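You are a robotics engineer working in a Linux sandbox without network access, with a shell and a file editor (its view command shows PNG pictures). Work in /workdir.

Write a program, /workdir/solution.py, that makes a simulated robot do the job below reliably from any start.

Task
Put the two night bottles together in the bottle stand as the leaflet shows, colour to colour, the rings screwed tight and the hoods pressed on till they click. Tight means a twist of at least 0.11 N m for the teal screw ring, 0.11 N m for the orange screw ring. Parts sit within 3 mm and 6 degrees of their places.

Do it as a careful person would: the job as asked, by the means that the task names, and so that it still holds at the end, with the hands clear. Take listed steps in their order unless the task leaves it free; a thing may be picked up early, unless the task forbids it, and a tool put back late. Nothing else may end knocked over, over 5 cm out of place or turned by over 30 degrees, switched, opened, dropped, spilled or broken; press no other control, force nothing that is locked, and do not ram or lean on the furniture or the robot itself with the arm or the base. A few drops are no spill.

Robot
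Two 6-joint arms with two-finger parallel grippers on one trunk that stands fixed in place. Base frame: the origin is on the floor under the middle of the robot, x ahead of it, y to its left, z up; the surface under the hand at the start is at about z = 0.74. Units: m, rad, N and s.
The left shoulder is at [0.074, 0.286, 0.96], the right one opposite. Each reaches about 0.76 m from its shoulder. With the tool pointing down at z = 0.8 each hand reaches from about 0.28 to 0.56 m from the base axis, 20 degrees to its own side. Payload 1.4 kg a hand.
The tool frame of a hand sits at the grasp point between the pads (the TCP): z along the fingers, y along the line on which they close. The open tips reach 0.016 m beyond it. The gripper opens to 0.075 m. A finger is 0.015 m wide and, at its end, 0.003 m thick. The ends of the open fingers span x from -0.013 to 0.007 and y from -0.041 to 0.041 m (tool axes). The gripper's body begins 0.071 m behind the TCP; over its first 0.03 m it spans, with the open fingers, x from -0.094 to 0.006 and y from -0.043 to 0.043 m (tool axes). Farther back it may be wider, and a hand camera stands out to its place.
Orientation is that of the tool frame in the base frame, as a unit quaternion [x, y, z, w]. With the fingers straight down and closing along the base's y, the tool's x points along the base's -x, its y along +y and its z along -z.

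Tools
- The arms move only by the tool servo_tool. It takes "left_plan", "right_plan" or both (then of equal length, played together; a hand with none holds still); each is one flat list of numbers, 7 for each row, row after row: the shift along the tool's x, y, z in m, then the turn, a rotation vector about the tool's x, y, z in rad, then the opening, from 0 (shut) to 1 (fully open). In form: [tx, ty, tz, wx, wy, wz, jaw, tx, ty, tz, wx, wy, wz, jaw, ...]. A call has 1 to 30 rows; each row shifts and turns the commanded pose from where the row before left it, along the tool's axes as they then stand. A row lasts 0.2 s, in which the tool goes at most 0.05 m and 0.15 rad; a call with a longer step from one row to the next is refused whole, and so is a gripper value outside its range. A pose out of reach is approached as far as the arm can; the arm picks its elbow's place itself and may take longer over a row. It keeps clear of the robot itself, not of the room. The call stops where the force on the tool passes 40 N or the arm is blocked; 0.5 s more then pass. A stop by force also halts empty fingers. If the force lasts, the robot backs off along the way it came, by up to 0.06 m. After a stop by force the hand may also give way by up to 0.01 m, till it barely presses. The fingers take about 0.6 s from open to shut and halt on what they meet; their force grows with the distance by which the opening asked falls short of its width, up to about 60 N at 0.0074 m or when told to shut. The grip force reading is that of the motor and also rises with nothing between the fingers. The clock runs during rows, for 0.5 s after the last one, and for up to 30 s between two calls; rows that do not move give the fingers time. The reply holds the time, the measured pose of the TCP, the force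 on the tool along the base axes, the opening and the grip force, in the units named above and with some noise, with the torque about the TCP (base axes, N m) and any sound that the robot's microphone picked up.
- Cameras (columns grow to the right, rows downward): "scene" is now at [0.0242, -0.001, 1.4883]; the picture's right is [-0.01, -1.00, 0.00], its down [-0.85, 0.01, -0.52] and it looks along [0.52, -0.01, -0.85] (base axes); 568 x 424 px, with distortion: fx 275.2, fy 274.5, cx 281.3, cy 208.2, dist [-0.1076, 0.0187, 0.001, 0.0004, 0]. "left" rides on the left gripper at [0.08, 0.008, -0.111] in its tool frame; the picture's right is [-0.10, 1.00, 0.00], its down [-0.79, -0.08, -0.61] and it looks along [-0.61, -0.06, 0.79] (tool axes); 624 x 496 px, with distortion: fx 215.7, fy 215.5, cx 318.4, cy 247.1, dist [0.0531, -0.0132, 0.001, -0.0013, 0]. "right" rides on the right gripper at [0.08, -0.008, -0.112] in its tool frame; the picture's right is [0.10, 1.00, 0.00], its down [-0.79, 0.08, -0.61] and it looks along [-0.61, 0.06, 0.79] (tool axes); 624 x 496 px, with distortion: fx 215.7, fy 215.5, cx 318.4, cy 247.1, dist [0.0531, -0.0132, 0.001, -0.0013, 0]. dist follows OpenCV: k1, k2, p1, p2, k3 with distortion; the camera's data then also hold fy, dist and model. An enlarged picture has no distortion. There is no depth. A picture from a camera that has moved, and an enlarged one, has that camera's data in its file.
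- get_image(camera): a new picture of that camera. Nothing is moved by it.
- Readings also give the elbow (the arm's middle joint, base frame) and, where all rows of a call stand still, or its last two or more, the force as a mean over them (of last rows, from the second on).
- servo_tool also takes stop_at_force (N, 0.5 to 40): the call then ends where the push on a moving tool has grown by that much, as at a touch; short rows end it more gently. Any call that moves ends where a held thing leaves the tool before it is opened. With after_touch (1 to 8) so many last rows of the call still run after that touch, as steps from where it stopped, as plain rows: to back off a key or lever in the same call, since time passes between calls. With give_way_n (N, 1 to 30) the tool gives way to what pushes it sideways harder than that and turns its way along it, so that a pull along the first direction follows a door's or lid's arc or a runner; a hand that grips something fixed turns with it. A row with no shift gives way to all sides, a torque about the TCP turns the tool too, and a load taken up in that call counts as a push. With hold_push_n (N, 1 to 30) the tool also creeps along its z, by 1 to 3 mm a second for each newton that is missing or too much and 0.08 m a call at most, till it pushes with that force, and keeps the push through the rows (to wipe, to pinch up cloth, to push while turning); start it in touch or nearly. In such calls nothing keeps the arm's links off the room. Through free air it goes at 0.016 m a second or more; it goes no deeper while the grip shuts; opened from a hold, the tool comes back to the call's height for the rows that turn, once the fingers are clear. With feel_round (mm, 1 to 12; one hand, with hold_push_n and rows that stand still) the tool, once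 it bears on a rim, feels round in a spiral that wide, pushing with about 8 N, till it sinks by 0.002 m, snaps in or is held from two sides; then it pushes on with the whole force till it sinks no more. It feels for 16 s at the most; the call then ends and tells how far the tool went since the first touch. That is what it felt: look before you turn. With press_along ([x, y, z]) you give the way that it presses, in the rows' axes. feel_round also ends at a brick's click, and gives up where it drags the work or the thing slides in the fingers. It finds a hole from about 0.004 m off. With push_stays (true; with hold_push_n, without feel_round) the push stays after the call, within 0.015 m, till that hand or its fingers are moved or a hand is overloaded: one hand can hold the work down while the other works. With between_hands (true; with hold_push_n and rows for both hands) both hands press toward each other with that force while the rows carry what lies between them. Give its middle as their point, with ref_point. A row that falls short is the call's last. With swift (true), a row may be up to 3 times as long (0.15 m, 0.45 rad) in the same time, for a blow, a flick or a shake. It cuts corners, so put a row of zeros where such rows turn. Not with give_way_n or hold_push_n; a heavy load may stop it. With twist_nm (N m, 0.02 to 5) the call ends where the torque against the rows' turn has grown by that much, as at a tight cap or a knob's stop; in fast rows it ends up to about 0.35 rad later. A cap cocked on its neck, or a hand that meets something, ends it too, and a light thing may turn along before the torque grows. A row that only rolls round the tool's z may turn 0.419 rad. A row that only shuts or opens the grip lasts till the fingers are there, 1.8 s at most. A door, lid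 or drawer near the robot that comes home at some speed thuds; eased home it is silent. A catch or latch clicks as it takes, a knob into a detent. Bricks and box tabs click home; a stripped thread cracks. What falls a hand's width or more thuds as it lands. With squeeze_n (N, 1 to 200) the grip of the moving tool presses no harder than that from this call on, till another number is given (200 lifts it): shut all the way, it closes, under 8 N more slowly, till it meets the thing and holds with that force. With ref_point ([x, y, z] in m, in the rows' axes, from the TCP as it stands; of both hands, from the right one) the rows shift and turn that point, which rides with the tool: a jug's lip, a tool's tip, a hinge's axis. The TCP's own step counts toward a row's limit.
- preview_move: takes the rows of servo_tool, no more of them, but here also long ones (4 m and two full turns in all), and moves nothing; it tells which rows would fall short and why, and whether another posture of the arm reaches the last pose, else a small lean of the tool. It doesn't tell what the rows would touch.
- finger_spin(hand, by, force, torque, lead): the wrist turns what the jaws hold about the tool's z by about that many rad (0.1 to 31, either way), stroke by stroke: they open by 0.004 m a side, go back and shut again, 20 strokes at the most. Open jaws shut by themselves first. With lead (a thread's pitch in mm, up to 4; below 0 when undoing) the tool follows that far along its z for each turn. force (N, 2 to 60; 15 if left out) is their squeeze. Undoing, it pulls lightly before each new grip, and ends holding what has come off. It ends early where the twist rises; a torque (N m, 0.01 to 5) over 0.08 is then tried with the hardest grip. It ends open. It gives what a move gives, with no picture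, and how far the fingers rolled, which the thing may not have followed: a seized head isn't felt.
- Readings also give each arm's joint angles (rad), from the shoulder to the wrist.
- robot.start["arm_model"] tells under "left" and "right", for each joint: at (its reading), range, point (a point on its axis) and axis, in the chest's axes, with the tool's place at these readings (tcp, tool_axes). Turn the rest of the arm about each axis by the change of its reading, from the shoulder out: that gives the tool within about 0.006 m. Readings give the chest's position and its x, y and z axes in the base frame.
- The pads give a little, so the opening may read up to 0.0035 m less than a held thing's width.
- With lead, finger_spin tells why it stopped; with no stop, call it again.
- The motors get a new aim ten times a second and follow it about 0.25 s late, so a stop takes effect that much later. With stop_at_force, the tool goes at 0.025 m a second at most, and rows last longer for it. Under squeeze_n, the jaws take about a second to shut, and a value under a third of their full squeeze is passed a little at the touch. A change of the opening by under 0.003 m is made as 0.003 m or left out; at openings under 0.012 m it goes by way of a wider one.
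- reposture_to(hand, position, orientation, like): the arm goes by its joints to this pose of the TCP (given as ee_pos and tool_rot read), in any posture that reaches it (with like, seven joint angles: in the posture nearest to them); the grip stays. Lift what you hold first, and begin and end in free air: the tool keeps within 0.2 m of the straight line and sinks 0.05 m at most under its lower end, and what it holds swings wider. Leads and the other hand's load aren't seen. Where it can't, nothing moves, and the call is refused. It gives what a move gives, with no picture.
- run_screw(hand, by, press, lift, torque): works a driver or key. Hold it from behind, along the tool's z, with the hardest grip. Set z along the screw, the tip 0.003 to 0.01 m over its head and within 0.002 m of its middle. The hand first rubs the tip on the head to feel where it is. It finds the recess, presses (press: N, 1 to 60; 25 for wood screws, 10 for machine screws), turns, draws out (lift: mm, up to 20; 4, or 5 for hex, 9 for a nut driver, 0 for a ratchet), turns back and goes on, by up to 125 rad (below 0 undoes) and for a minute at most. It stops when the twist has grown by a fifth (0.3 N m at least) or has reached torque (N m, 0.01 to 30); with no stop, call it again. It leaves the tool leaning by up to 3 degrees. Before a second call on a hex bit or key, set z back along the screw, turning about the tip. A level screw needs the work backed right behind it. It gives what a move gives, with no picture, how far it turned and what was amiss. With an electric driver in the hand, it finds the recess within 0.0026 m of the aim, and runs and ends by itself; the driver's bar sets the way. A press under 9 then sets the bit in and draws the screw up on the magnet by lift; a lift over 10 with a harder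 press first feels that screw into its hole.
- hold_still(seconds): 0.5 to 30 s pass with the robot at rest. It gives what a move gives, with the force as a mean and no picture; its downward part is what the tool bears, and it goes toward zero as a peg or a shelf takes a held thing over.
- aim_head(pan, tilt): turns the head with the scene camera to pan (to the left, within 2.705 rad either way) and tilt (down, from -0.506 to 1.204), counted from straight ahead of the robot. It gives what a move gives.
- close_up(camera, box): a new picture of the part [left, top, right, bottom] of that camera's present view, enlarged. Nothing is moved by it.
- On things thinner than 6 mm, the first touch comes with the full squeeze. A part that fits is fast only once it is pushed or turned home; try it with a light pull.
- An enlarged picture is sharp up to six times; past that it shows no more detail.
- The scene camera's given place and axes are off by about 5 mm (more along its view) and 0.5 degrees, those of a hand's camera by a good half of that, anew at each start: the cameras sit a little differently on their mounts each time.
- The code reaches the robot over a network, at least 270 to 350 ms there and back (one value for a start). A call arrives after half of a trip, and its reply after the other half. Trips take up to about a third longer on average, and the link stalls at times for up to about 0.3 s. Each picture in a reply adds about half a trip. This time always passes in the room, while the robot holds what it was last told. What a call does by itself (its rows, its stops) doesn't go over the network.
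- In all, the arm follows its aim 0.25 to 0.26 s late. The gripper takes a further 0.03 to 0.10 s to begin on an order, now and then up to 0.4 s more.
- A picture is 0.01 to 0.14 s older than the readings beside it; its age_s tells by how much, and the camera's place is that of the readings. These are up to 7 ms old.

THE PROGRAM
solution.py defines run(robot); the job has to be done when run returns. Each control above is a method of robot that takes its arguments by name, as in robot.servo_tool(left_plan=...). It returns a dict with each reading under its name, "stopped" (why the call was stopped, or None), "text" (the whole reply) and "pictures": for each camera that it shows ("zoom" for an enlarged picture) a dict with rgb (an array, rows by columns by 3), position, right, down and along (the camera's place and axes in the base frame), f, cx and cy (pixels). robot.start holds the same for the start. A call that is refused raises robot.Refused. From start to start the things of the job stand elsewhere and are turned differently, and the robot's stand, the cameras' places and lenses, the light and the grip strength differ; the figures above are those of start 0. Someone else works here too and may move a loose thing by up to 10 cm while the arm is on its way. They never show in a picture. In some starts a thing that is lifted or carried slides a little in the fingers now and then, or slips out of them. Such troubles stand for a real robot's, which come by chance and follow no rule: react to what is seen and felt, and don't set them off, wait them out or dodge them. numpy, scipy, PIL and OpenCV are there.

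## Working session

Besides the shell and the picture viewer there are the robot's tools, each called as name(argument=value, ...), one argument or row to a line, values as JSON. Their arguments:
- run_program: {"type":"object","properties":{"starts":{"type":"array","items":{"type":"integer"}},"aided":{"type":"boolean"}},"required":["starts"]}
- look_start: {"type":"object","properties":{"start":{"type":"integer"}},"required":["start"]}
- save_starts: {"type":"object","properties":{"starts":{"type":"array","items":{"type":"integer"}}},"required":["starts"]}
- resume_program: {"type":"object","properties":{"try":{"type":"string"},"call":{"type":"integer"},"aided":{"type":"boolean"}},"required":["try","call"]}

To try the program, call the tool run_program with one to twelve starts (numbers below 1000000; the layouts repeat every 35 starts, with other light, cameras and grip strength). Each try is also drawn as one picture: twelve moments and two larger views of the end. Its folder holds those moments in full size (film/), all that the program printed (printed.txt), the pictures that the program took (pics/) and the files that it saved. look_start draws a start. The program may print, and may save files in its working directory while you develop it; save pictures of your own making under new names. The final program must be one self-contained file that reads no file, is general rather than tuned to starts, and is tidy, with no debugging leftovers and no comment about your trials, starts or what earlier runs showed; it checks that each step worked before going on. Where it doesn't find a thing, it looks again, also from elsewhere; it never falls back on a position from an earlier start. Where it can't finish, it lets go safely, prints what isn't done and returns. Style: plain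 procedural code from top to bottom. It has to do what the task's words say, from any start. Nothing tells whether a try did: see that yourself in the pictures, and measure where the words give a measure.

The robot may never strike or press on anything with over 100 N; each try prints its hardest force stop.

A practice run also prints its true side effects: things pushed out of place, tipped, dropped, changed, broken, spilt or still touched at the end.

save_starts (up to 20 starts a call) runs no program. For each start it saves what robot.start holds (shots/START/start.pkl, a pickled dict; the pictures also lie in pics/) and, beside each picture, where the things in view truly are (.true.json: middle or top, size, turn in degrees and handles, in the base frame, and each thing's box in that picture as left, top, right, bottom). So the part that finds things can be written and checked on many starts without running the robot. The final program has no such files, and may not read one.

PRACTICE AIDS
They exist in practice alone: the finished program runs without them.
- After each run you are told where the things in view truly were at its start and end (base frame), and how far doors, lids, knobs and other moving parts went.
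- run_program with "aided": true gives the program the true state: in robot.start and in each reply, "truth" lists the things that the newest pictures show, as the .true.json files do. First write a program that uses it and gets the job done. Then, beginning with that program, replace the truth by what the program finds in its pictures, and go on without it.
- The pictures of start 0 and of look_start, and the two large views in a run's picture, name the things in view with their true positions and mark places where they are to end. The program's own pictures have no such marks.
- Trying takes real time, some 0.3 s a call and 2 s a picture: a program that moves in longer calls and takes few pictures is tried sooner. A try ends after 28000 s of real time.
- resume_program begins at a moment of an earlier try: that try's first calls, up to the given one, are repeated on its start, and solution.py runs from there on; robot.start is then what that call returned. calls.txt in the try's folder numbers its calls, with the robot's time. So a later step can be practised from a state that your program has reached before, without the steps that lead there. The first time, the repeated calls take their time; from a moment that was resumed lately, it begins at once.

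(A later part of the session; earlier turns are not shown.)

```bash
cd /workdir; cat src/b_vision.py
```

```text
# ---------------------------------------------------------------- pictures

def make_view(camera, picture):
    """A picture with its camera model, as read, and its colour gradients."""
    u, _, vt = np.linalg.svd(np.stack([picture["right"], picture["down"], picture["along"]], -1))
    rgb = cv2.GaussianBlur(picture["rgb"].astype(np.float32), (0, 0), 0.8)
    red, green, blue = np.moveaxis(rgb / np.float32(0.8 * np.median(rgb[::4, ::4]) + 40), -1, 0)
    opponent = np.dstack([(red + green + blue) * 0.23, (red - green) * 1.3, (red + green) / 2 - blue])
    return SimpleNamespace(
        camera=camera, read=(np.array(picture["position"], float), u @ vt), rgb=rgb,
        f=np.array([picture["f"], picture.get("fy", picture["f"])]), c=np.array([picture["cx"], picture["cy"]]),
        dist=np.array(picture.get("dist", np.zeros(5))), size=np.array(rgb.shape[1::-1]),
        gx=cv2.Sobel(opponent, cv2.CV_32F, 1, 0, scale=0.125), gy=cv2.Sobel(opponent, cv2.CV_32F, 0, 1, scale=0.125))


def project(view, X):
    Y = (X - view.p) @ view.R
    depth = np.maximum(Y[..., 2], 1e-3)
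    x, y = Y[..., 0] / depth, Y[..., 1] / depth
    k1, k2, p1, p2, k3 = view.dist
    r2 = np.minimum(x * x + y * y, 4.0)
    k = 1 + r2 * (k1 + r2 * (k2 + r2 * k3))
    return np.stack([x * k + 2 * p1 * x * y + p2 * (r2 + 2 * x * x),
                     y * k + p1 * (r2 + 2 * y * y) + 2 * p2 * x * y], -1) * view.f + view.c


def in_picture(view, X, border=4):
    uv = project(view, X)
    return (unit(X - view.p) @ view.R[:, 2] > 0.5) & np.all((uv > border) & (uv < view.size - 1 - border), -1)


def sample(image, uv):
    """Image values at pixels uv, an array of shape (rows, columns, 2)."""
    uv = uv.astype(np.float32)
    return cv2.remap(image, uv[..., 0], uv[..., 1], cv2.INTER_LINEAR)


def edge_strength(view, uv, normal):
    gradient = sample(view.gx, uv) * normal[..., :1] + sample(view.gy, uv) * normal[..., 1:]
    return np.sqrt(np.einsum("...i,...i", gradient, gradient))


def nearest_edges(view, uv, normal, reach):
    """For each outline point: how far along its normal the likeliest edge lies, and how clear it is."""
    steps = np.arange(-np.ceil(2.5 * reach + 1), np.ceil(2.5 * reach + 1) + 0.1, 0.5)
    g = edge_strength(view, uv[:, None] + normal[:, None] * steps[:, None], normal[:, None])
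    peak = (g[:, 1:-1] >= g[:, :-2]) & (g[:, 1:-1] > g[:, 2:])
    score = peak * np.minimum(g[:, 1:-1], 0.06) * np.exp(-0.5 * (steps[1:-1] / reach) ** 2)
    best = score.argmax(1) + 1
    mass = np.exp(-0.5 * (steps - steps[best][:, None]) ** 2) * g ** 2
    clear = np.clip((g[np.arange(len(g)), best] - 0.008) / 0.025, 0, 1) * (score.max(1) > 0)
    return (mass * steps).sum(1) / (mass.sum(1) + 1e-12), clear


# ---------------------------------------------------------------- outlines of the parts

def make_shape(kind):
    corners = np.array(PROFILES[kind], float) / 1000
    sides = np.diff(corners, axis=0)
    solid = np.zeros((440, 160), np.uint8)          # the cross-section, at 0.25 mm a cell
    cv2.fillPoly(solid, [np.round(corners * 64000).astype(np.int32)], 1, shift=4)
    skin = [(r * np.cos(a), r * np.sin(a), h) for corner, side in zip(corners, sides)
            for r, h in np.linspace(corner, corner + side, int(np.linalg.norm(side) / 0.002) + 1, endpoint=False)
            for a in np.linspace(0, 2 * np.pi, int(np.pi * r / 0.001) + 1, endpoint=False)]
    padded = np.pad(solid, ((160, 160), (0, 160)))
    outside, inside = (cv2.distanceTransform(cells, cv2.DIST_L2, 5)[::4, ::4] / 4000 for cells in (1 - padded, padded))
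    return SimpleNamespace(distance=outside - inside,
                           corners=corners, sides=sides, skin=np.array(skin), normals=unit(sides[:, ::-1] * [1, -1]),
                           solid=cv2.erode(solid, np.ones((3, 3), np.uint8)) > 0,
                           lines=np.array(PRINTED_LINES.get(kind, [])) / 1000, clear=CLEAR_ABOVE.get(kind, 999) / 1000,
                           radius=corners[:, 0].max(), height=corners[:, 1].max())


SHAPES = {kind: make_shape(kind) for kind in PROFILES}


def hidden_by(shape, points, eye):
    """Which points the shape hides from the eye; all in the shape's frame."""
    way = unit(eye - points)
    to_middle = UP * shape.height / 2 - points
    along = (to_middle * way).sum(-1)
    bound = np.hypot(shape.radius, shape.height / 2)
    near = (np.linalg.norm(np.cross(to_middle, way), axis=-1) < bound) & (along > -bound)
    steps = np.maximum(along[near, None] - bound, 0) + np.arange(0.0012, 2 * bound, 0.0012)
    Y = (points[near, None] + way[near, None] * steps[..., None]) * 4000
    r, h = (np.hypot(Y[..., 0], Y[..., 1]) + 0.8).astype(int), np.round(Y[..., 2]).astype(int)
    hidden = np.zeros(len(points), bool)
    hidden[near] = (shape.solid[np.clip(h, 0, 439), np.minimum(r, 159)] & (h >= 0)).any(1)
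    return hidden


def outline(shape, eye, step):
    """Points and tangents of the silhouette and the creases that the eye sees, in the shape's frame."""
    distance, bearing = np.hypot(eye[0], eye[1]) + 1e-9, np.arctan2(eye[1], eye[0])
    rows = []                                       # radius, height, angle, tangent (out, round, up)
    for i, ((r, h), side, normal) in enumerate(zip(shape.corners, shape.sides, shape.normals)):
        length = np.linalg.norm(side)
        if abs(normal[0]) > 1e-3 and length > 0.0012:
            cosine = (r - normal[1] * (eye[2] - h) / normal[0]) / distance
            count = max(1, int(length / step))
            if abs(cosine) < 1:
                rows += [(r + side[0] * t, h + side[1] * t, sign * np.arccos(cosine), side[0], 0, side[1])
                         for t in (np.arange(count) + 0.5) / count for sign in (1, -1)]
        if r > 0 and h < shape.clear:
            before = shape.normals[i - 1]
            angles = np.linspace(0, 2 * np.pi, max(8, int(2 * np.pi * r / step)), endpoint=False)
            a, b = (n[0] * (distance * np.cos(angles) - r) + n[1] * (eye[2] - h) > 0 for n in (before, normal))
            convex = before[0] * normal[1] > before[1] * normal[0]
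            shown = ((a != b) & convex) | (a & b & (before @ normal < 0.75))
            rows += [(r, h, angle, 0, 1, 0) for angle in angles[shown]]
    rows += [(r, h, angle, 0, 1, 0) for r, h in shape.lines for angle in np.arange(-1.2, 1.2, step / r)]
    rows = np.array(rows)
    out = np.stack([np.cos(rows[:, 2] + bearing), np.sin(rows[:, 2] + bearing), np.zeros(len(rows))], -1)
    points = rows[:, :1] * out + rows[:, 1:2] * UP
    tangents = unit(rows[:, 3:4] * out + rows[:, 4:5] * np.cross(UP, out) + rows[:, 5:] * UP)
    seen = ~hidden_by(shape, points, eye)
    return points[seen], tangents[seen]


def hidden_by_arm(hand, points, eye, own_camera):
    """Which points a hand, or its arm, hides from the eye."""
    p, R, _ = frame(hand)
    start, end = (points - p) @ R, (eye - p) @ R
    hidden = np.zeros(len(points), bool)
    faces = gripper_faces(S.reply[hand + "_opening"])
    for piece in faces[:2] + faces[4:] if own_camera else faces:
        a = start @ piece[:, :3].T + piece[:, 3] - (0.0015 if own_camera else 0.006)
        b = end @ piece[:, :3].T + piece[:, 3] - (0.0015 if own_camera else 0.006)
        t = a / (a - b + 1e-12)
        hidden |= np.where(a > b, t, 0).max(1) < np.minimum(np.where(a < b, t, 1).min(1), 1)
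    if not own_camera:
        way = unit(eye - points)
        for ball in arm_balls(hand, S.arms[hand].joints):
            hidden |= (np.linalg.norm(np.cross(ball - points, way), axis=1) < 0.055) & \
                      (np.linalg.norm(ball - eye) < np.linalg.norm(points - eye, axis=1))
    return hidden


def arm_balls(hand, q):
    """Centres of balls of about 5 cm radius that cover the arm from the shoulder to the wrist."""
    points, axes, _, _ = arm_frames(hand, q)
    return np.vstack([np.linspace(points[1], points[2], 6), np.linspace(points[2], points[3], 6)[1:],
                      (points[3] + points[4]) / 2, points[4] + 0.04 * SIDE[hand] * axes[4]])


def squash(name):
    """How the jaws deform a soft part that they hold."""
    part = S.parts[name]
    if not (part.known and part.parent in SIDE and part.kind in SOFT):
        return np.eye(3)
    across = frame(part.parent)[1][:, 1]
    share = np.clip((S.reply[part.parent + "_opening"] + 0.0004) / GRIPS[part.kind][1], 0.6, 1)
    return np.eye(3) - (1 - share) * np.outer(across, across)


def visible_outline(view, name, p, R):
    """The outline of a part at pose p, R, without what other things hide, and the share that is left."""
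    shape = SHAPES[S.parts[name].kind]
    step = np.clip(4 * np.linalg.norm(p - view.p) / view.f[0], 0.0015, 0.004)
    M = squash(name) @ R
    points, tangents = outline(shape, np.linalg.solve(M, view.p - p), step)
    points, tangents = p + points @ M.T, tangents @ M.T
    seen = in_picture(view, points)
    for other, part in S.parts.items():
        if other != name and located(other) and seen.any():
            po, Ro, _ = frame(other)
            seen[seen] = ~hidden_by(SHAPES[part.kind], (points[seen] - po) @ Ro, (view.p - po) @ Ro)
    for hand in SIDE:
        if seen.any():
            seen[seen] = ~hidden_by_arm(hand, points[seen], view.p, hand == view.camera)
    return points[seen], tangents[seen], seen.mean()


def outline_in_picture(view, points, tangents):
    """Pixels, edge normals, and each pixel's movement per twist of the points about the base origin."""
    uv = project(view, points)
    slope = np.stack([project(view, points + 1e-5 * axis) - uv for axis in np.eye(3)], -1) / 1e-5
    along = unit(np.einsum("nij,nj->ni", slope, tangents))
    return uv, along[:, ::-1] * [1, -1], np.concatenate([slope, np.cross(points[:, None], slope)], -1)


def best_shift(view, uv, normal, spread):
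    """The shift of an outline, of covariance spread in pixels, that lays it best on the picture's edges."""
    reach = np.minimum(3.5 * np.sqrt(np.diag(spread)) + 1.5, 90)
    step = 1.5 if reach.max() < 45 else 2.2
    grid = np.stack(np.meshgrid(*(np.arange(-(r // step), r // step + 1) * step for r in reach)), -1).reshape(-1, 2)
    cost = np.einsum("ni,ij,nj->n", grid, np.linalg.inv(spread + np.eye(2)), grid)
    grid, cost = grid[cost < 13], cost[cost < 13]
    every = max(1, len(uv) // 90)
    strength = edge_strength(view, uv[None, ::every] + grid[:, None], normal[None, ::every])
    return grid[np.argmax(np.minimum(strength / 0.05, 1).mean(1) - 0.004 * cost)]


def moved(twist, points, pivot):
    """Points after a twist about the base origin, applied as a true rotation about the pivot."""
    return pivot + twist[:3] + np.cross(twist[3:], pivot) + (points - pivot) @ rot(twist[3:]).T


def fit_outline(view, trace, pivot, spread):
    """Fits the outline trace(twist) to the picture, for a twist of prior covariance spread.

    Returns the twist, its information matrix and vector from the picture alone, and the share of
    the outline that lies on edges."""
    twist = np.zeros(6)
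    points, tangents = trace(twist)
    if len(points) < 12:
        return None
    uv, normal, motion = outline_in_picture(view, points, tangents)
    middle = motion.mean(0)
    in_pixels = middle @ spread @ middle.T
    twist = spread @ middle.T @ np.linalg.solve(in_pixels + 0.25 * np.eye(2), best_shift(view, uv, normal, in_pixels))
    rest = spread - spread @ middle.T @ np.linalg.solve(in_pixels + np.eye(2), middle @ spread)
    wide = np.clip(np.sqrt(np.einsum("nij,jk,nik->n", motion, rest, motion).max()), 1.5, 6)
    prior = np.linalg.inv(spread)
    for number, reach in enumerate(np.geomspace(wide, 1.0, 6)):
        if number in (0, 3):
            base = twist
            traced, tangents = trace(base)
            if len(traced) < 12:
                return None
        points = moved(twist - base, traced, pivot)
        uv, normal, motion = outline_in_picture(view, points, tangents)
        J = np.einsum("ni,nij->nj", normal, motion)
        offset, clear = nearest_edges(view, uv, normal, reach)
        target = offset + J @ twist
        for _ in range(4):
            weight = clear / (1 + ((target - J @ twist) / (0.7 * reach)) ** 2) ** 2 / max(1.0, reach / 1.5) ** 2
            H, b = J.T @ (J * weight[:, None]), J.T @ (weight * target)
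            twist = np.linalg.solve(H + prior, b)
    return SimpleNamespace(twist=twist, H=H, b=b, count=len(points), uv=uv,
                           quality=np.mean(clear * (np.abs(target - J @ twist) < 1.0)))
```

```bash
cd /workdir; cat src/c_filter.py
```

```text
# ---------------------------------------------------------------- the filter

# Standard deviations of the errors (m, rad).
SCENE_ERROR = [0.004, 0.004, 0.006] + [0.007] * 3
MOUNT_ERROR = [0.002, 0.002, 0.003] + [0.004] * 3
ARM_ERROR = [0.012, 0.012, 0.012, 0.012, 0.012, 0.05] + [0.01] * 3 + [0.003] * 3 + [0.02] * 3 + [0.003] * 3
POSTURE_ERROR = np.array([0.003] * 3 + [0.015] * 3)


def add_state(name, deviations, mean=0.0):
    """Gives the filter a block of unknowns, or starts an existing block anew."""
    if name not in S.block:
        S.block[name] = slice(len(S.x), len(S.x) + len(deviations))
        S.x, S.P = np.pad(S.x, (0, len(deviations))), np.pad(S.P, (0, len(deviations)))
    block = S.block[name]
    S.x[block], S.P[block], S.P[:, block] = mean, 0, 0
    S.P[block, block] = np.diag(np.square(deviations))


def loosen(name, deviations):
    S.P[S.block[name], S.block[name]] += np.diag(np.square(deviations))


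def put_part(name, parent, position, deviations, R=np.eye(3)):
    """Sets where a part's foot is believed to be, in the frame of its parent (None: the base)."""
    part = S.parts[name]
    part.parent, part.R, part.known = parent, R, True
    add_state(name, deviations, np.r_[position, 0, 0])


def located(name):
    """Whether the place of a part is known, and that of whatever it sits on."""
    return name not in S.parts or (S.parts[name].known and located(S.parts[name].parent))


def arm_error_basis(hand, p, R):
    """Shift and turn of the tool per unknown of the arm: joint offsets, sag, tool offset, base offset."""
    points, axes, _, _ = arm_frames(hand, solve_arm(hand, p, R)[0])
    joints = np.hstack([np.cross(axes, p - points), axes]).T
    masses = [(points[2] + points[3]) / 2, points[4]]
    sag = [np.cross(masses[0] - points[1], -UP) @ axes[1] + np.cross(masses[1] - points[1], -UP) @ axes[1],
           np.cross(masses[0] - points[2], -UP) @ axes[2] + np.cross(masses[1] - points[2], -UP) @ axes[2],
           np.cross((points[4] + p) / 2 - points[3], -UP) @ axes[3] * 4]
    return np.hstack([joints, joints[:, 1:4] * sag, np.kron(np.eye(2), R), np.eye(6)[:, :3]])


def note_pose(hand, p, R):
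    """Takes in a hand's pose as read. What was learnt about its last posture fades as it moves."""
    arm = S.arms[hand]
    joints = solve_arm(hand, p, R)[0]
    change = np.linalg.norm(p - arm.noted[0]) + 0.1 * np.linalg.norm(rotvec(R @ arm.noted[1].T))
    if change > 0.002:
        keep = np.exp(-change / 0.15)
        block = S.block[hand + " posture"]
        S.x[block] *= keep
        S.P[block] *= keep
        S.P[:, block] *= keep
        loosen(hand + " posture", POSTURE_ERROR * np.sqrt(1 - keep ** 2))
        arm.noted = p, R
    arm.read, arm.joints, arm.basis = (p, R), joints, arm_error_basis(hand, p, R)


def note_reply(reply):
    if "left_ee_pos" in reply:
        S.reply = reply
        for hand in SIDE:
            note_pose(hand, *read_pose(reply, hand))
    return reply


def read_pose(reply, hand):
    return np.array(reply[hand + "_ee_pos"], float), Rotation.from_quat(reply[hand + "_tool_rot"]).as_matrix()


def frame(name):
    """Best estimate of the pose of a hand or part, and its twist per change of the filter's state."""
    G = np.zeros((6, len(S.x)))
    if name is None:
        return np.zeros(3), np.eye(3), G
    if name in SIDE:
        arm = S.arms[name]
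        error = arm.basis @ S.x[S.block[name]] + S.x[S.block[name + " posture"]]
        p, R = arm.read[0] + error[:3], rot(error[3:]) @ arm.read[1]
        G[:, S.block[name + " posture"]] = about(p)
        G[:, S.block[name]] = about(p) @ arm.basis
        return p, R, G
    part, x = S.parts[name], S.x[S.block[name]]
    p, R, G = frame(part.parent)
    p, own = p + R @ x[:3], R @ part.R
    G[:, S.block[name]] = np.hstack([about(p, R)[:, :3], about(p, own)[:, 3:5]])
    return p, own @ rot([x[3], x[4], 0]), G


def middle_of(name):
    p, R, _ = frame(name)
    return p + R[:, 2] * SHAPES[S.parts[name].kind].height / 2


def aim(view):
    """Brings the view's camera pose up to date with the filter."""
    if view.camera in SIDE:
        p, R, view.G = frame(view.camera)
        p, R = p + R @ S.arms[view.camera].mount[0], R @ S.arms[view.camera].mount[1]
    else:
        (p, R), view.G = view.read, np.zeros((6, len(S.x)))
    block = S.block[view.camera + " camera"]
    view.p, view.R = p + R @ S.x[block][:3], R @ rot(S.x[block][3:])
    view.G[:, block] = about(view.p, R)
    return view


def take_in(camera, picture):
    view = make_view(camera, picture)
    if camera in SIDE:
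        offset, turn = S.arms[camera].mount
        R = view.read[1] @ turn.T
        note_pose(camera, view.read[0] - R @ offset, R)
    return aim(view)


def update(G, fit, slack):
    """Takes in a fit of the twist G @ state, which also holds an error of covariance slack."""
    gain = S.P @ G.T @ np.linalg.inv(np.eye(6) + fit.H @ (G @ S.P @ G.T + slack))
    S.x = S.x + gain @ fit.b
    S.P = S.P - gain @ fit.H @ G @ S.P
    S.P = (S.P + S.P.T) / 2


def fit_part(view, name):
    """Fits a part's outline near where the filter expects it; None if too little of it is in view."""
    aim(view)
    p, R, G = frame(name)
    G = G - view.G
    shape = SHAPES[S.parts[name].kind]
    middle = p + R[:, 2] * shape.height / 2
    if not in_picture(view, middle, -0.05 * view.f[0] / np.linalg.norm(middle - view.p)):
        return None
    distance = np.linalg.norm(middle - view.p)
    pixel = distance / view.f[0]
    rough = 2.0 if S.parts[name].kind in ("bottle", "hood") else 1.0
    M = about(middle, turn_onto(UP, unit(middle - view.p)))
    size_error = 0.003 + 0.25 * pixel / shape.radius
    slack = M @ np.diag(np.square([0.0001 + 0.2 * pixel] * 2 + [distance * size_error] + [0.005 + size_error] * 3)) \
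        @ M.T * rough
    shares = []

    def trace(twist):
        points, tangents, share = visible_outline(view, name, moved(twist, p, middle), rot(twist[3:]) @ R)
        shares.append(share)
        return points, tangents

    spread = G @ S.P @ G.T + slack
    fit = fit_outline(view, trace, middle, spread)
    if fit is None or shares[-1] < 0.15:
        return None
    fit.G, fit.slack, fit.share = G, slack, shares[-1]
    fit.surprise = fit.twist @ np.linalg.solve(spread, fit.twist)
    fit.good = fit.quality > {"teat": 0.3, "bottle": 0.35, "hood": 0.35}.get(S.parts[name].kind, 0.45) and fit.surprise < 30
    return fit


def observe(view, names):
    """Fits these parts in the view, and takes in the fits that are good. Returns all fits by name."""
    fits = {}
    for name in names:
        fit = fit_part(view, name) if located(name) else None
        if fit is not None:
            fits[name] = fit
            if fit.good:
                update(fit.G, fit, fit.slack)
    return fits


def observe_fingers(view):
    """Finds the empty fingers in their hand's picture, which tells how the camera sits on its mount."""
    hand = view.camera
    p, R, G = frame(hand)
    pieces = list(zip(FINGER_OUTLINE, FINGER_OUTLINE[1:], (12, 6, 6, 3, 14, 12)))
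    points = np.vstack([np.linspace(a, b, 2 * count + 1)[1::2] for a, b, count in pieces])
    tangents = np.vstack([[unit(b - a)] * count for a, b, count in pieces])
    points += [0, S.reply[hand + "_opening"] / 2, 0]
    points, tangents = (np.vstack([v, v * [1, -1, 1]]) @ R.T for v in (points, tangents))
    seen = in_picture(aim(view), p + points)
    slack = about(p) @ np.diag(np.square([0.0002] * 3 + [0.003] * 3)) @ about(p).T
    G = G - view.G
    fit = fit_outline(view, lambda twist: (moved(twist, p + points[seen], p), tangents[seen]), p, G @ S.P @ G.T + slack)
    if fit is not None and fit.quality > 0.5:
        update(G, fit, slack)
    return fit


def start_filter(reply):
    S.x, S.P, S.block, S.arms, S.parts = np.zeros(0), np.zeros((0, 0)), {}, {}, {}
    S.leaflet, S.clicks = None, 0
    add_state("scene camera", SCENE_ERROR)
    for hand in SIDE:
        p, R = read_pose(reply, hand)
        position, axes = make_view(hand, reply["pictures"][hand]).read
        S.arms[hand] = SimpleNamespace(noted=(p, R), command=(p, R), jaw=1.0, push=0.0, astray=False,
                                       watching=False, mount=((position - p) @ R, R.T @ axes))
        add_state(hand, ARM_ERROR)
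        add_state(hand + " posture", POSTURE_ERROR)
        add_state(hand + " camera", MOUNT_ERROR)
    for colour in COLOURS:
        for kind in PROFILES:
            S.parts[f"{colour} {kind}"] = SimpleNamespace(kind=kind, colour=colour, known=False, parent=None,
                                                           seated=False, fast=False, grip=None, attempts=0, doubts=0)
            add_state(f"{colour} {kind}", [0.0] * 5)
    note_reply(reply)
    S.whole = {camera: take_in(camera, reply["pictures"][camera]) for camera in SIDE}
```

```bash
cd /workdir; cat src/d_motion.py src/e_search.py
```

```text
# ---------------------------------------------------------------- moving and looking

TOUCH = 7.0     # an upward force over this is more than the joints' friction


class Setback(Exception):
    """A step did not work; the text says what was seen or felt."""


def require(condition, text):
    if not condition:
        raise Setback(text)


def call(tool, **arguments):
    reply = note_reply(getattr(S.robot, tool)(**arguments))
    S.clicks += any(line.startswith("heard") and ("snap" in line or "click" in line) for line in reply["text"].split("\n"))
    return reply


def reading_for(hand, p, R):
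    """The pose that a hand must read for its tool to be truly at p, R."""
    now, turned, _ = frame(hand)
    keep = np.exp(-(np.linalg.norm(p - now) + 0.1 * np.linalg.norm(rotvec(R @ turned.T))) / 0.15)
    read = p, R
    for _ in range(2):
        error = arm_error_basis(hand, *read) @ S.x[S.block[hand]] + keep * S.x[S.block[hand + " posture"]]
        read = p - error[:3], rot(-error[3:]) @ R
    return read


def play(hand, poses, step=0.04, turn=0.13, rest=2, **options):
    """Leads the commanded pose through these poses, then rests. Returns the last reply."""
    arm = S.arms[hand]
    rows, (p, R) = [], arm.command
    for goal, axes in poses:
        swing = rotvec(R.T @ axes)
        count = int(max(1, np.ceil(np.linalg.norm(goal - p) / step), np.ceil(np.linalg.norm(swing) / turn)))
        rows += [[*((goal - p) @ R @ rot(swing * i / count) / count), *(swing / count), arm.jaw] for i in range(count)]
        p, R = goal, axes
    rows += [[0.0] * 6 + [arm.jaw]] * rest
    for first in range(0, len(rows), 30):
        reply = call("servo_tool", **{hand + "_plan": np.ravel(rows[first:first + 30]).tolist()}, **options)
        if "out of reach" in reply["text"]:
            reply["stopped"] = "out of reach"
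        if reply["stopped"]:
            (p, R), arm.push = arm.read, 0.0
            break
    arm.command = p, R
    arm.astray |= bool(reply["stopped"]) or "hold_push_n" in options
    return reply


def nudge(hand, shift=np.zeros(3), rotation=np.eye(3), **options):
    p, R = S.arms[hand].command
    return play(hand, [(p + shift, rotation @ R)], **options)


def set_jaws(hand, width, rest=2, **options):
    S.arms[hand].jaw = float(np.clip(width / OPEN, 0, 1))
    return play(hand, [], rest=rest, **options)


def upward_force(hand):
    return S.reply.get(hand + "_mean force", S.reply[hand + "_ft_force"])[2]


def gripping(hand):
    return S.reply[hand + "_opening"] > 0.004


def check_move(hand, reply):
    require(held_by(hand) is None or gripping(hand), f"the {held_by(hand)} slipped out of the {hand} hand")
    require(reply["stopped"] in (None, "out of reach"), f"the {hand} hand {reply['stopped']}")


def travel(hand, p, R):
    """Moves a hand through free air. If its commanded pose is not known exactly, that is set anew first."""
    arm = S.arms[hand]
    arm.watching = False
    if arm.astray:
        arm.command, arm.astray = arm.read, False
        with suppress(S.robot.Refused):
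            call("reposture_to", hand=hand, position=arm.read[0].tolist(), like=S.reply[hand + "_joint angles"],
                 orientation=Rotation.from_matrix(arm.read[1]).as_quat().tolist())
    check_move(hand, play(hand, [reading_for(hand, *pose) for pose in plan_route(hand, p, R)], rest=4))


def park(hand):
    spot = np.array([0.25, 0.5 * SIDE[hand], 1.0])
    if np.linalg.norm(frame(hand)[0] - spot) > 0.04:
        travel(hand, spot, tool_axes(0, 0))


def offset_from(hand, goal, way):
    """How far the tool stands off the pose goal() along way, and its miss across that."""
    miss = goal()[0] - frame(hand)[0]
    return -miss @ way, miss - (miss @ way) * way


def approach(hand, goal, way, end, stride, steer=0.8):
    """Goes against way in strides till the pose goal() is only end away. False if the tool meets something first.

    The joints' play makes the tool jump aside where it turns back, so the course is only corrected on the way down."""
    for _ in range(20):
        gap, aside = offset_from(hand, goal, way)
        if gap < end + 0.0008:
            return True
        down = (gap - end) / np.ceil((gap - end) / stride)
        check_move(hand, nudge(hand, steer * aside - way * down, rot(steer * rotvec(goal()[1] @ frame(hand)[1].T)),
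                               rest=3, step=np.clip(down / 3, 0.002, 0.015)))
        if upward_force(hand) > TOUCH:
            break
    return False


def line_up(hand, goal, way, end, tolerance):
    """Approaches till the pose goal() is only end away, and again from higher up if it is not met closely enough."""
    for again in range(4):
        if again:
            rise(hand, 0.012, way)
        free = approach(hand, goal, way, end, 0.004)
        gap, aside = offset_from(hand, goal, way)
        require(free or gap < end + 0.002, f"the {hand} hand meets something on its way down")
        if max(np.linalg.norm(aside), (end - gap) / 2) < tolerance * (1 + 0.4 * again):
            return
    raise Setback(f"the {hand} hand does not get to its place")


def braced(hand, p, R, force):
    """The pose to command for the tool to stay at p, R under an upward force, since the joints are soft."""
    points, axes, _, _ = arm_frames(hand, solve_arm(hand, p, R)[0])
    J = np.hstack([np.cross(axes, p - points), axes]).T
    give = J @ (J[2] * force / JOINT_STIFFNESS)
    return p - give[:3], rot(-give[3:]) @ R


def bear_down(hand, force):
    """Adds this much to the downward push, without pushing sideways."""
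    p, R = S.arms[hand].read
    spot, axes = braced(hand, p, R, force)
    S.arms[hand].push += force
    return nudge(hand, spot - p, axes @ R.T, step=0.003, rest=3)


def unload(hand):
    """Eases off until the tool no longer presses."""
    arm = S.arms[hand]
    for _ in range(6):
        force = upward_force(hand)
        if force < 4:
            break
        if arm.push > 1:
            bear_down(hand, -min(arm.push, force - 1))
        else:
            nudge(hand, UP * (force - 1) / 2500, step=0.003, rest=3)
    arm.command, arm.push = (arm.read[0], arm.command[1]), 0.0


def rise(hand, height, way=UP):
    check_move(hand, nudge(hand, way * height, step=np.clip(height / 6, 0.004, 0.015), rest=2))


def whole_view(camera):
    S.whole[camera] = take_in(camera, S.robot.get_image(camera=camera)["pictures"][camera])
    return S.whole[camera]


def enlarged_view(camera, point, radius):
    """An enlarged picture of what lies within radius of the point."""
    whole = aim(S.whole[camera])
    half = radius * whole.f[1] / max((point - whole.p) @ whole.R[:, 2], 0.03)
    half = np.clip(half, whole.size[1] / 12, whole.size[1] / 2 - 1) * whole.size / whole.size[1]
    middle = np.clip(project(whole, point), half, whole.size - half)
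    box = [int(v) for v in (*(middle - half), *(middle + half))]
    return take_in(camera, S.robot.close_up(camera=camera, box=box)["pictures"]["zoom"])


# ---------------------------------------------------------------- searching the table

def ramp(x, low, high):
    return np.clip((x - low) / (high - low), 0, 1)


def table_grid(x, y, step):
    return np.stack(np.meshgrid(np.arange(*x, step), np.arange(*y, step), [TABLE], indexing="ij"), -1)[:, :, 0]


def material_maps(view):
    """How much each pixel looks like each material, judged against the colour of the table."""
    logs = np.log(view.rgb + 8)
    grid = table_grid((0.28, 0.72), (-0.55, 0.55), 0.01).reshape(-1, 3)
    grid = grid[in_picture(view, grid)]
    red, green, blue = np.moveaxis(logs - np.median(sample(logs, project(view, grid)[None])[0], axis=0), -1, 0)
    cold, bluish = ramp(green - red, 0.35, 0.5), ramp(blue - green, 0.4, 0.5)
    maps = {"blue": cold * bluish, "teal": cold * (1 - bluish), "orange": ramp(red - blue, 0.15, 0.3),
            "pale": ramp(blue - red, 0.12, 0.24) * (1 - cold) * ramp(green, 0.0, 0.2)}
    for colour in COLOURS:
        maps[f"{colour} glass"] = cv2.morphologyEx(maps["pale"] + maps[colour], cv2.MORPH_CLOSE, np.ones((4, 4)))
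    return maps


def evidence(view, kind, colour=None):
    """Where the picture shows the material of a part, and where nothing else explains the picture."""
    material = {"tube": "blue", "teat": "pale", "sleeve": "pale", "bottle": f"{colour} glass"}.get(kind, colour)
    free = view.free if material in ("blue", colour) else view.free * view.off_plates
    return view.maps[material] * free, free


def find_leaflet(view):
    """Finds the leaflet's lower edge, a long pale line on the table. Returns its middle and axes."""
    grid = table_grid((0.5, 1.0), (-0.65, 0.65), 0.004)
    pale = sample(material_maps(view)["pale"], project(view, grid))
    cells = np.stack(np.mgrid[-30:31, -62:63], -1) * 0.004
    found = []
    for yaw in np.radians(np.arange(-24, 25)):
        R = rot(UP * yaw)
        depth, across = np.moveaxis(np.abs(cells @ R[:2, :2] - [0.008, 0]), -1, 0)
        inner = (depth < 0.008) & (across < LEAFLET[1] / 2)
        outer = (depth < 0.024) & (across < LEAFLET[1] / 2 + 0.016) & ~inner & (cells @ R[:2, 0] < 0.016)
        score = cv2.filter2D(pale, -1, inner / inner.sum() - outer / outer.sum())[10:95]
        found.append((score.max(), grid[10:95].reshape(-1, 3)[score.argmax()], R))
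    return max(found, key=lambda f: f[0])[1:]


def resting(kind, middle, tilt, heading):
    """The pose of a part that rests on the table with its middle over this point."""
    shape = SHAPES[kind]
    R = rot(np.array([-np.sin(heading), np.cos(heading), 0]) * tilt)
    foot = middle - R[:, 2] * shape.height / 2
    return np.r_[foot[:2], TABLE - (shape.skin @ R[2]).min() * (tilt > 0)], R


def silhouette(view, skin, p, R):
    """Pixels that a thing covers, pixels just outside it, and the spacing of both."""
    cell = 0.002 * view.f[0] / np.linalg.norm(p - view.p)
    uv = project(view, p + skin @ R.T) / cell
    corner = uv.min(0) - 4
    mask = np.zeros((uv.max(0) - corner + 5).astype(int), np.uint8)
    mask[tuple((uv - corner + 0.5).astype(int).T)] = 1
    mask = cv2.morphologyEx(mask, cv2.MORPH_CLOSE, np.ones((2, 2)))
    rim = cv2.dilate(mask, np.ones((5, 5))) > cv2.dilate(mask, np.ones((3, 3)))
    return [(np.argwhere(cells) + corner - 0.5) * cell for cells in (cv2.erode(mask, np.ones((3, 3))), rim)] + [cell]


def claim(view, name):
    """Marks the pixels of a known part as explained."""
    p, R, _ = frame(name)
    if in_picture(view, p, -60):
        inside, _, cell = silhouette(view, SHAPES[S.parts[name].kind].skin, p, R)
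        for u, v in inside:
            cv2.circle(view.free, (round(u), round(v)), round(2 * cell), 0, -1)
    kind = S.parts[name].kind
    if kind in PLATES and plate_pose(kind) and in_picture(view, p, -200):
        p, R = plate_pose(kind)
        corners = np.array([(x, y, z) for x in (-0.5, 0.5) for y in (-0.5, 0.5) for z in (0, 1)]) * PLATES[kind][:3]
        cv2.fillConvexPoly(view.off_plates, cv2.convexHull(project(view, p + corners @ R.T).astype(np.int32)), 0)


def cover(view, material, free, skin, p, R, reach, least_seen=0.5):
    """Slides a thing by up to reach. Returns the shifts, in m and in pixels, and how well each suits its colour."""
    shifts = np.stack(np.mgrid[-8:9, -8:9, :1], -1).reshape(-1, 3) * reach / 8
    middle = p + R @ skin.mean(0)
    pixels = (project(view, middle + shifts) - project(view, middle))[:, None]
    inside, outside = (cells[::len(cells) // 120 + 1] + pixels for cells in silhouette(view, skin, p, R)[:2])
    fill = sample(material, inside).mean(1) / np.maximum(sample(free, inside).mean(1), least_seen)
    return shifts, pixels, fill - sample(material, outside).mean(1)


def match(view, name, middle, tilt, heading, reach):
    """Slides a resting part by up to reach, to where its colour and outline suit the picture best."""
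    kind = S.parts[name].kind
    p, R = resting(kind, middle, tilt, heading)
    result = SimpleNamespace(score=0.0, view=view, name=name, middle=middle, tilt=tilt, heading=heading)
    points, tangents, _ = visible_outline(view, name, p, R)
    if len(points) >= 20:
        every = len(points) // 80 + 1
        uv, normal, _ = outline_in_picture(view, points[::every], tangents[::every])
        shifts, pixels, score = cover(view, *evidence(view, kind, S.parts[name].colour), SHAPES[kind].skin, p, R, reach)
        score *= 0.4 + 0.6 * np.minimum(edge_strength(view, uv + pixels, normal[None]) / 0.05, 1).mean(1)
        result.score, result.middle = score.max(), middle + shifts[score.argmax()]
    return result


def patches(view, material, height, radius):
    """Points at this height over the table where the picture shows a patch of the material."""
    grid = table_grid(*TABLE_AREA, 0.004) + UP * height
    mass = sample(material, project(view, grid)) * in_picture(view, grid)
    mass = cv2.GaussianBlur(mass, (0, 0), radius * 150) - cv2.GaussianBlur(mass, (0, 0), radius * 450)
    peaks = (mass == cv2.dilate(mass, np.ones((9, 9)))) & (mass > 0.15)
    return grid[peaks][np.argsort(-mass[peaks])[:6]]


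def find_holder(views):
    """Finds the tube holder by its pale silhouette, and notes its two sleeves."""
    length, width, thickness, _ = PLATES["sleeve"]
    plate = np.mgrid[-length / 2:length / 2:0.002, -width / 2:width / 2:0.002, :thickness:3j].reshape(3, -1).T
    sleeves = np.array([[-0.03, 0, 0], [0.03, 0, 0]])
    skin = np.vstack([plate, *(SHAPES["sleeve"].skin + at for at in sleeves)])
    found = [(0.0,)]
    for view in views:
        material, free = evidence(view, "sleeve")
        for peak in patches(view, material, 0.01, 0.04):
            for heading in np.radians(np.arange(0, 180, 7.5)):
                p, R = peak - UP * 0.01, rot(UP * heading)
                shifts, _, score = cover(view, material, free, skin, p, R, 0.024, least_seen=0.9)
                found.append((score.max(), p + shifts[score.argmax()], R, view))
    best = max(found, key=lambda f: f[0])
    if best[0] > 0.65:
        for colour, at in zip(COLOURS, sleeves):
            accept(f"{colour} sleeve", best[1] + best[2] @ at, np.eye(3), best[3], views)


def refine(guess):
    for reach, swing in ((0.008, 0.14), (0.003, 0.06)):
        guess = max((match(guess.view, guess.name, guess.middle, guess.tilt, guess.heading + turn, reach)
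                     for turn in ((-swing, 0, swing) if np.sin(guess.tilt) > 0.1 else (0,))), key=lambda g: g.score)
    return guess


def guesses(view, name, tilts):
    """The best match of a part at each unexplained patch of its colour, for each tilt."""
    kind, found = S.parts[name].kind, []
    for tilt in np.radians(tilts):
        p, R = resting(kind, np.zeros(3), tilt, 0)
        height = p[2] - TABLE + R[2, 2] * SHAPES[kind].height * (0.8 if kind == "tube" else 0.5)
        for peak in patches(view, evidence(view, kind, S.parts[name].colour)[0], height, SHAPES[kind].radius):
            headings = np.arange(16 if np.sin(tilt) > 0.1 else 1) * np.pi / 8
            best = max((match(view, name, peak, tilt, heading, 0.028) for heading in headings), key=lambda g: g.score)
            if best.score > 0.25:
                found.append(refine(best))
    return found


def put_resting(name, p, R):
    lying = abs(R[2, 2]) < 0.99
    put_part(name, None, p, [0.006, 0.006] + ([0.003, 0.08, 0.08] if lying else [0.0003, 0.003, 0.003]), R)


def accept(name, p, R, view, views):
    """Notes a part that was found in one of the views, and marks it as explained in all of them."""
    put_resting(name, p, R)
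    observe(view, [name])
    for other in views:
        claim(aim(other), name)


def merit(guess):
    """Weighs a guess by its colour match and by how closely its outline can be fitted."""
    put_resting(guess.name, *resting(S.parts[guess.name].kind, guess.middle, guess.tilt, guess.heading))
    fit = fit_part(guess.view, guess.name)
    S.parts[guess.name].known = False
    return guess.score + (fit.quality if fit else 0) - (0.1 if guess.tilt else 0)


def search_kind(views, kind, tilts, least):
    missing = [name for name, part in S.parts.items() if part.kind == kind and not part.known]
    found = [guess for view in views for name in missing for guess in guesses(view, name, tilts)]
    while found:
        best = max(found, key=lambda g: g.score)
        if best.score < least:
            break
        if len(tilts) > 1:
            best = max((g for g in found if g.name == best.name and g.score > best.score - 0.15), key=merit)
        accept(best.name, *resting(kind, best.middle, best.tilt, best.heading), best.view, views)
        found = [refine(g) if np.linalg.norm((g.middle - best.middle)[:2]) < 0.1 else g
                 for g in found if g.name != best.name]


def search(views):
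    """Looks in these views for all the parts whose place is not known, the clear ones first."""
    for view in views:
        view.maps = material_maps(aim(view))
        view.free, view.off_plates = np.ones((2, *view.size[::-1]), np.float32)
        cv2.fillPoly(view.free, [project(view, leaflet_corners()).astype(np.int32)], 0)
        for name in S.parts:
            if located(name):
                claim(view, name)
    for kind in ("socket", "hood", "ring", "tube", "teat", "bottle"):
        search_kind(views, kind, (0,), 0.85)
    if plate_pose("sleeve") is None:
        find_holder(views)
    for kind in ("socket", "hood", "ring", "tube", "bottle", "teat"):
        search_kind(views, kind, (0, *TILTS.get(kind, ())), 0.6)


def plate_pose(kind):
    """The middle and the axes of the plate under the sockets or the sleeves; None if it is not known."""
    if not all(S.parts[f"{colour} {kind}"].known for colour in COLOURS):
        return None
    a, b = (frame(f"{colour} {kind}")[0] for colour in COLOURS)
    R = rot(UP * np.arctan2(b[1] - a[1], b[0] - a[0]))
    return (a + b) / 2 - R[:, 1] * (0.006 if kind == "socket" else 0), R


def leaflet_corners():
    p, R = S.leaflet
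    return p + np.array([(LEAFLET[0] * up, LEAFLET[1] / 2 * side, LEAFLET[2] * up)
                         for up, side in ((0, 1), (0, -1), (1, -1), (1, 1))]) @ R.T
```

```bash
cd /workdir; cat src/f_plan.py
```

```text
# ---------------------------------------------------------------- planning

AZIMUTHS = np.radians(np.arange(0, 360, 10))
CRUISE = TABLE + 0.118      # over this height the hands clear whatever stands loose on the table
FAR = 0.03                  # clearances are not worked out beyond this


def piece_points(slabs, spacing):
    """Points on the surface of a convex piece of the gripper."""
    points = []
    for a, b in zip(slabs, slabs[1:]):
        for t in np.linspace(0, 1, int(abs(a[0] - b[0]) / spacing) + 2):
            z, x0, x1, y0, y1 = np.add(np.multiply(a, 1 - t), np.multiply(b, t))
            xs, ys = (np.linspace(low, high, int((high - low) / spacing) + 2) for low, high in ((x0, x1), (y0, y1)))
            points += [(x, y, z) for x in xs for y in ys if t == 0 or x in xs[[0, -1]] or y in ys[[0, -1]]]
    return np.array(points) / 1000


FINGER_POINTS = np.vstack([piece_points(slabs, spacing) for slabs, spacing in zip(FINGER_PIECES, (6, 10, 22))])
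BODY_POINTS = np.vstack([piece_points(slabs, 16) for slabs in BODY_PIECES])


def gripper_points(opening):
    finger = FINGER_POINTS + [0, opening / 2, 0]
    return np.vstack([finger, finger * [1, -1, 1], BODY_POINTS]).astype(np.float32)


def part_distance(kind, local):
    table = SHAPES[kind].distance
    r = np.minimum(np.hypot(local[..., 0], local[..., 1]) * 1000 + 0.5, table.shape[1] - 1)
    return table[np.clip(local[..., 2] * 1000 + 40.5, 0, len(table) - 1).astype(int), r.astype(int)]


def free_distance(points, skip=()):
    """How far points are from the nearest obstacle over the table, up to FAR."""
    flat = points.reshape(-1, 3)
    x, y, z = np.ascontiguousarray(flat.T)
    distance = np.minimum(np.maximum(x - 0.18, z - 0.9), FAR)
    distance = np.minimum(distance, np.maximum(np.hypot(x - 0.06, np.abs(y) - 0.3) - 0.07, z - 1.02))
    if S.leaflet is not None:
        depth, across, height = ((flat - S.leaflet[0]) @ S.leaflet[1]).T
        face = (height * LEAFLET[0] - depth * LEAFLET[2]) / np.hypot(LEAFLET[0], LEAFLET[2])
        distance = np.minimum(distance, np.max([face, np.abs(across) - LEAFLET[1] / 2, height - LEAFLET[2]], 0) - 0.006)
    for kind, (length, width, thickness, corner) in PLATES.items():
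        if plate_pose(kind):
            p, R = plate_pose(kind)
            near = np.flatnonzero(z < TABLE + thickness + FAR)
            local = (flat[near] - p) @ R
            aside = np.linalg.norm(np.maximum(np.abs(local[:, :2]) - [length / 2, width / 2] + corner, 0), axis=1)
            distance[near] = np.minimum(distance[near], np.maximum(aside - corner, local[:, 2] - thickness))
    for name, part in S.parts.items():
        if located(name) and name not in skip and part.parent not in SIDE:
            p, R, _ = frame(name)
            shape = SHAPES[part.kind]
            middle, bound = p + R[:, 2] * shape.height / 2, np.hypot(shape.radius, shape.height / 2) + FAR
            near = np.flatnonzero((np.abs(x - middle[0]) < bound) & (np.abs(y - middle[1]) < bound)
                                  & (z < middle[2] + bound))
            distance[near] = np.minimum(distance[near], part_distance(part.kind, (flat[near] - p) @ R))
    return distance.reshape(points.shape[:-1])


def placed(points, p, R):
    """Points of the tool frame in the base frame, for each of the poses p, R."""
    return p[..., None, :].astype(np.float32) + points @ np.swapaxes(R, -1, -2).astype(np.float32)


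def reach_margin(hand, p, R):
    """How far the arm is from its nearest limit at these poses, in rad, allowing for its readings' error."""
    (now, turned, _), read = frame(hand), S.arms[hand].read
    joints, spare = solve_arm(hand, p + R @ ((read[0] - now) @ turned), R @ (turned.T @ read[1]))
    return np.minimum(np.minimum(joints - JOINT_LOW, JOINT_HIGH - joints).min(-1), spare * 12)


def way_in(R):
    """The direction, nearest to the vertical, in which open jaws can leave what lies between them."""
    return unit(UP - R[..., 1] * R[..., 2:, 1])


def hover_rise(hand, p, R, least):
    """How far over p the tool hovers: by least, and on to the cruising height as far as the arm reaches."""
    heights = np.linspace(max(least, CRUISE - p[2] - (moving_points(hand) @ R[2]).min()), least, 8)
    margins = reach_margin(hand, p + heights[:, None] * UP, np.broadcast_to(R, (8, 3, 3)))
    return heights[np.argmax(np.minimum(margins, 0.08))]


def grip_table(grip):
    """Tool poses for a grip, in the part's frame, by lean and azimuth."""
    height, width, _, leans = GRIPS[grip]
    R = tool_axes(AZIMUTHS, leans[:, None])
    overlap = np.minimum(0.003 + 0.005 * ramp(np.abs(leans), 0.8, 1.5), width / 3)
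    on_axis = np.stack([0.0007 + 0.003 * np.sin(leans), 0 * leans, 0.016 - overlap], -1)
    p = -np.einsum("laij,lj->lai", R, on_axis)
    p[..., 2] = height - (R[..., 2, :] @ np.array([[0.0065, 0, 0.016], [-0.005, 0, 0.016]]).T).min(-1)
    return p, R


def rate(hand, p, R, opening, rise, skip):
    """The cost of working at each of these tool poses and of rising from it; infinite where it can't be done."""
    way = way_in(R)
    margin = np.min([reach_margin(hand, p + shift, R) for shift in (-0.004 * UP, way * 0.04, UP * rise)], 0)
    points = gripper_points(opening)
    need = np.interp(points[:, 2], [-0.06, 0.01], [0.007, 0.002])
    over_table = (p[..., 2:] + R[..., 2, :] @ points.T - TABLE - need).min(-1)
    able = (margin > 0.03) & (way[..., 2] > 0.5) & (R[..., 2, 2] < 0.1) & (over_table > -0.0005)
    path = p[able][:, None] + way[able][:, None] * np.array([0, 0.012, 0.03, 0.055])[:, None]
    cloud = placed(points, path, R[able][:, None])
    room = np.minimum((free_distance(cloud, skip) - need).min((1, 2), initial=FAR), 4 * over_table[able] + 0.002)
    slant = np.arccos(np.clip(-R[able][:, 2, 2], -1, 1))
    cost = np.full(able.shape, np.inf)
    tightness = np.where(room > -0.007, 2 * ramp(-room, -0.014, 0) ** 2 + 2000 * np.maximum(-room, 0), np.inf)
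    cost[able] = (tightness + 0.08 / margin[able] + slant * (slant + 0.3 + (R[able][:, 2, 0] > 0))
                  + 2 * R[able][:, 2, 1] ** 2 + 0.1 * np.abs(solve_arm(hand, p[able], R[able])[0][:, 5]))
    return cost


def jaw_widths(grip):
    """Openings for going round a part: a roomy one and one for tight places."""
    return min(OPEN, GRIPS[grip][1] + 0.022), GRIPS[grip][1] + 0.009


def stack_of(name):
    """The socket that a part belongs on, and what is seated there."""
    names = [f"{S.parts[name].colour} {kind}" for kind in SEATS]
    return [f"{S.parts[name].colour} socket", *(other for other in names if S.parts[other].seated and other != name)]


def seat_of(name):
    """A part's place on the stand: its pose there, what it rests on and goes down past, and how far."""
    below, height, depth, close = SEATS[S.parts[name].kind]
    base = f"{S.parts[name].colour} {below}"
    return SimpleNamespace(pose=lambda: (frame(base)[0] + UP * height, np.eye(3)), base=base, support=stack_of(name),
                           depth=depth, close=close, cost=0.0)


def spot_for(pose, cost):
    """A place on the table, in the form that seat_of gives, with the cost of the work that is left from there."""
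    return SimpleNamespace(pose=lambda: pose, support=[], depth=0.02, cost=cost)


def rate_grips(hand, grip, pose, opening, rise, skip):
    """The cost of each tool pose of grip_table on a part at this pose."""
    p, R = grip_table(grip)
    return rate(hand, pose[0] + p @ pose[1].T, pose[1] @ R, opening, rise, skip)


def cheapest(plans):
    return min((plan for plan in plans if plan and np.isfinite(plan.cost)), key=lambda plan: plan.cost, default=None)


def rate_picks(name, pose, grips):
    """The cost of every way to pick up a part at this pose, by hand, grip and opening."""
    skip = [name, *stack_of(name)] if S.parts[name].parent in S.parts else [name]
    return {(hand, grip, opening): rate_grips(hand, grip, pose, opening, 0.045, skip) + extra
            for hand in SIDE for grip in grips for opening, extra in zip(jaw_widths(grip), (0, 0.8))}


def plan_move(name, picks, place):
    """The best of these picks for taking a part to the place; None if there is none."""
    plans, there = [], {}
    for (hand, grip, opening), cost in picks.items():
        if np.isfinite(cost).any():
            if (hand, grip) not in there:
                there[hand, grip] = rate_grips(hand, grip, place.pose(), jaw_widths(grip)[1], place.depth + 0.015,
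                                               [name, *place.support]).min(1, keepdims=True)
            total = cost + there[hand, grip] + place.cost
            best = np.unravel_index(total.argmin(), total.shape)
            plans.append(SimpleNamespace(cost=total[best], hand=hand, grip=grip, opening=opening, index=best))
    return cheapest(plans)


def free_spots(name):
    """Points on the table that have room round them, the best first."""
    grid = table_grid((0.3, 0.56), (-0.42, 0.43), 0.02).reshape(-1, 3)
    room = np.full(len(grid), 0.13)
    for other, part in S.parts.items():
        if other != name and part.known and part.parent is None:
            size = {"socket": 0.06, "sleeve": 0.04}.get(part.kind, 0.03)
            room = np.minimum(room, np.linalg.norm((grid - middle_of(other))[:, :2], axis=1) - size)
    merit, spots = room - 0.15 * np.linalg.norm(grid - [0.42, 0, TABLE], axis=1), []
    while len(spots) < 5 and merit.max() > -0.01:
        spots.append(grid[merit.argmax()])
        merit[np.linalg.norm(grid - spots[-1], axis=1) < 0.12] = -1
    return spots


def stopovers(name):
    """Places where a part can be let go on the table, by the cost of taking it on from there to its seat."""
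    kind, stops = S.parts[name].kind, []
    for spot, (tilt, held_tilts) in product(free_spots(name), RELEASES[kind].items()):
        for heading in np.radians(np.arange(0, 360, 30)):
            if tilt or not heading:
                pose = resting(kind, spot, np.radians(tilt), heading)
                onward = plan_move(name, rate_picks(name, pose, [kind]), seat_of(name))
                cost = onward.cost + 0.5 if onward else 20 + tilt / 30
            stops += [spot_for(resting(kind, spot, np.radians(held), heading), cost + abs(held - tilt) / 30)
                      for held in held_tilts if held or not heading]
    return sorted(stops, key=lambda stop: stop.cost)


def plan_pick(name):
    """How to pick a part up, and where to put it down first if it can't go to its seat in that grip."""
    kind, pose = S.parts[name].kind, frame(name)[:2]
    picks = rate_picks(name, pose, [kind])
    best, stops = plan_move(name, picks, seat_of(name)), None
    if best is None or best.cost > 4.5:
        picks.update(rate_picks(name, pose, SPARE_GRIPS.get(kind, ())))
        least = min(cost.min() for cost in picks.values())
        candidates = stopovers(name) if least + 2 < (best.cost if best else np.inf) else []
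        for stop in candidates:
            plan = plan_move(name, picks, stop) if best is None or least + stop.cost + 0.5 < best.cost else None
            if plan and (best is None or plan.cost < best.cost):
                best, stops = plan, candidates
    require(best is not None, f"the {name} can't be reached")
    return best, stops


def held_by(hand):
    return next((name for name, part in S.parts.items() if part.known and part.parent == hand), None)


def moving_points(hand):
    """Points of the gripper and of what it holds, in the tool frame."""
    points, name = gripper_points(S.reply[hand + "_opening"]), held_by(hand)
    if name is None:
        return points
    (p, R, _), (foot, axes, _) = frame(hand), frame(name)
    return np.vstack([points, (foot + SHAPES[S.parts[name].kind].skin[::17] @ axes.T - p) @ R]).astype(np.float32)


def raised(hand, p, R, rise):
    """Joint angles for a pose that is raised, and drawn towards the shoulder as far as that takes."""
    spots = p + UP * rise + np.arange(0, 0.25, 0.01)[:, None] * unit((shoulder(hand) - p) * [1, 1, 0])
    axes = np.broadcast_to(R, (len(spots), 3, 3))
    joints = solve_arm(hand, spots, axes)[0][np.argmax(np.minimum(reach_margin(hand, spots, axes), 0.06))]
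    return np.clip(joints, JOINT_LOW + 0.02, JOINT_HIGH - 0.02)


def plan_route(hand, p, R):
    """Tool poses along a path to p, R that is straight in the joints, by way of higher poses if need be."""
    now, turned, _ = frame(hand)
    points, routes = moving_points(hand), []
    for first, second in ((0, 0), (0.03, 0.03), (0.07, 0), (0, 0.07), (0.07, 0.07), (0.12, 0.12), (0.18, 0.18)):
        stations = [solve_arm(hand, now, turned)[0], raised(hand, now, turned, first), raised(hand, p, R, second),
                    solve_arm(hand, p, R)[0]]
        joints = np.vstack([np.linspace(a, b, int(np.abs(b - a).max() / 0.03) + 2) for a, b in zip(stations, stations[1:])])
        spots, axes = (np.array(column) for column in zip(*(arm_frames(hand, q)[2:] for q in joints)))
        cloud = placed(points, spots, axes)
        room = np.minimum(free_distance(cloud), cloud[..., 2] - CRUISE + FAR).min(1)
        steps = np.maximum(np.linalg.norm(np.diff(spots, axis=0), axis=1),
                           0.3 * np.abs(np.diff(joints, axis=0)).max(1))
        gone = np.r_[0, np.cumsum(steps)]
        wanted = np.minimum(np.minimum(room[0] + 0.2 * gone, room[-1] + 0.2 * (gone[-1] - gone)) - 0.004, 0.022)
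        marks = np.searchsorted(gone, np.linspace(0, gone[-1], int(gone[-1] / 0.03) + 2)[1:-1])
        routes.append(((room - wanted).min(), [(spots[i], axes[i]) for i in marks] + [(p, R)]))
        if routes[-1][0] >= 0:
            break
    return max(routes, key=lambda route: route[0])[1]
```

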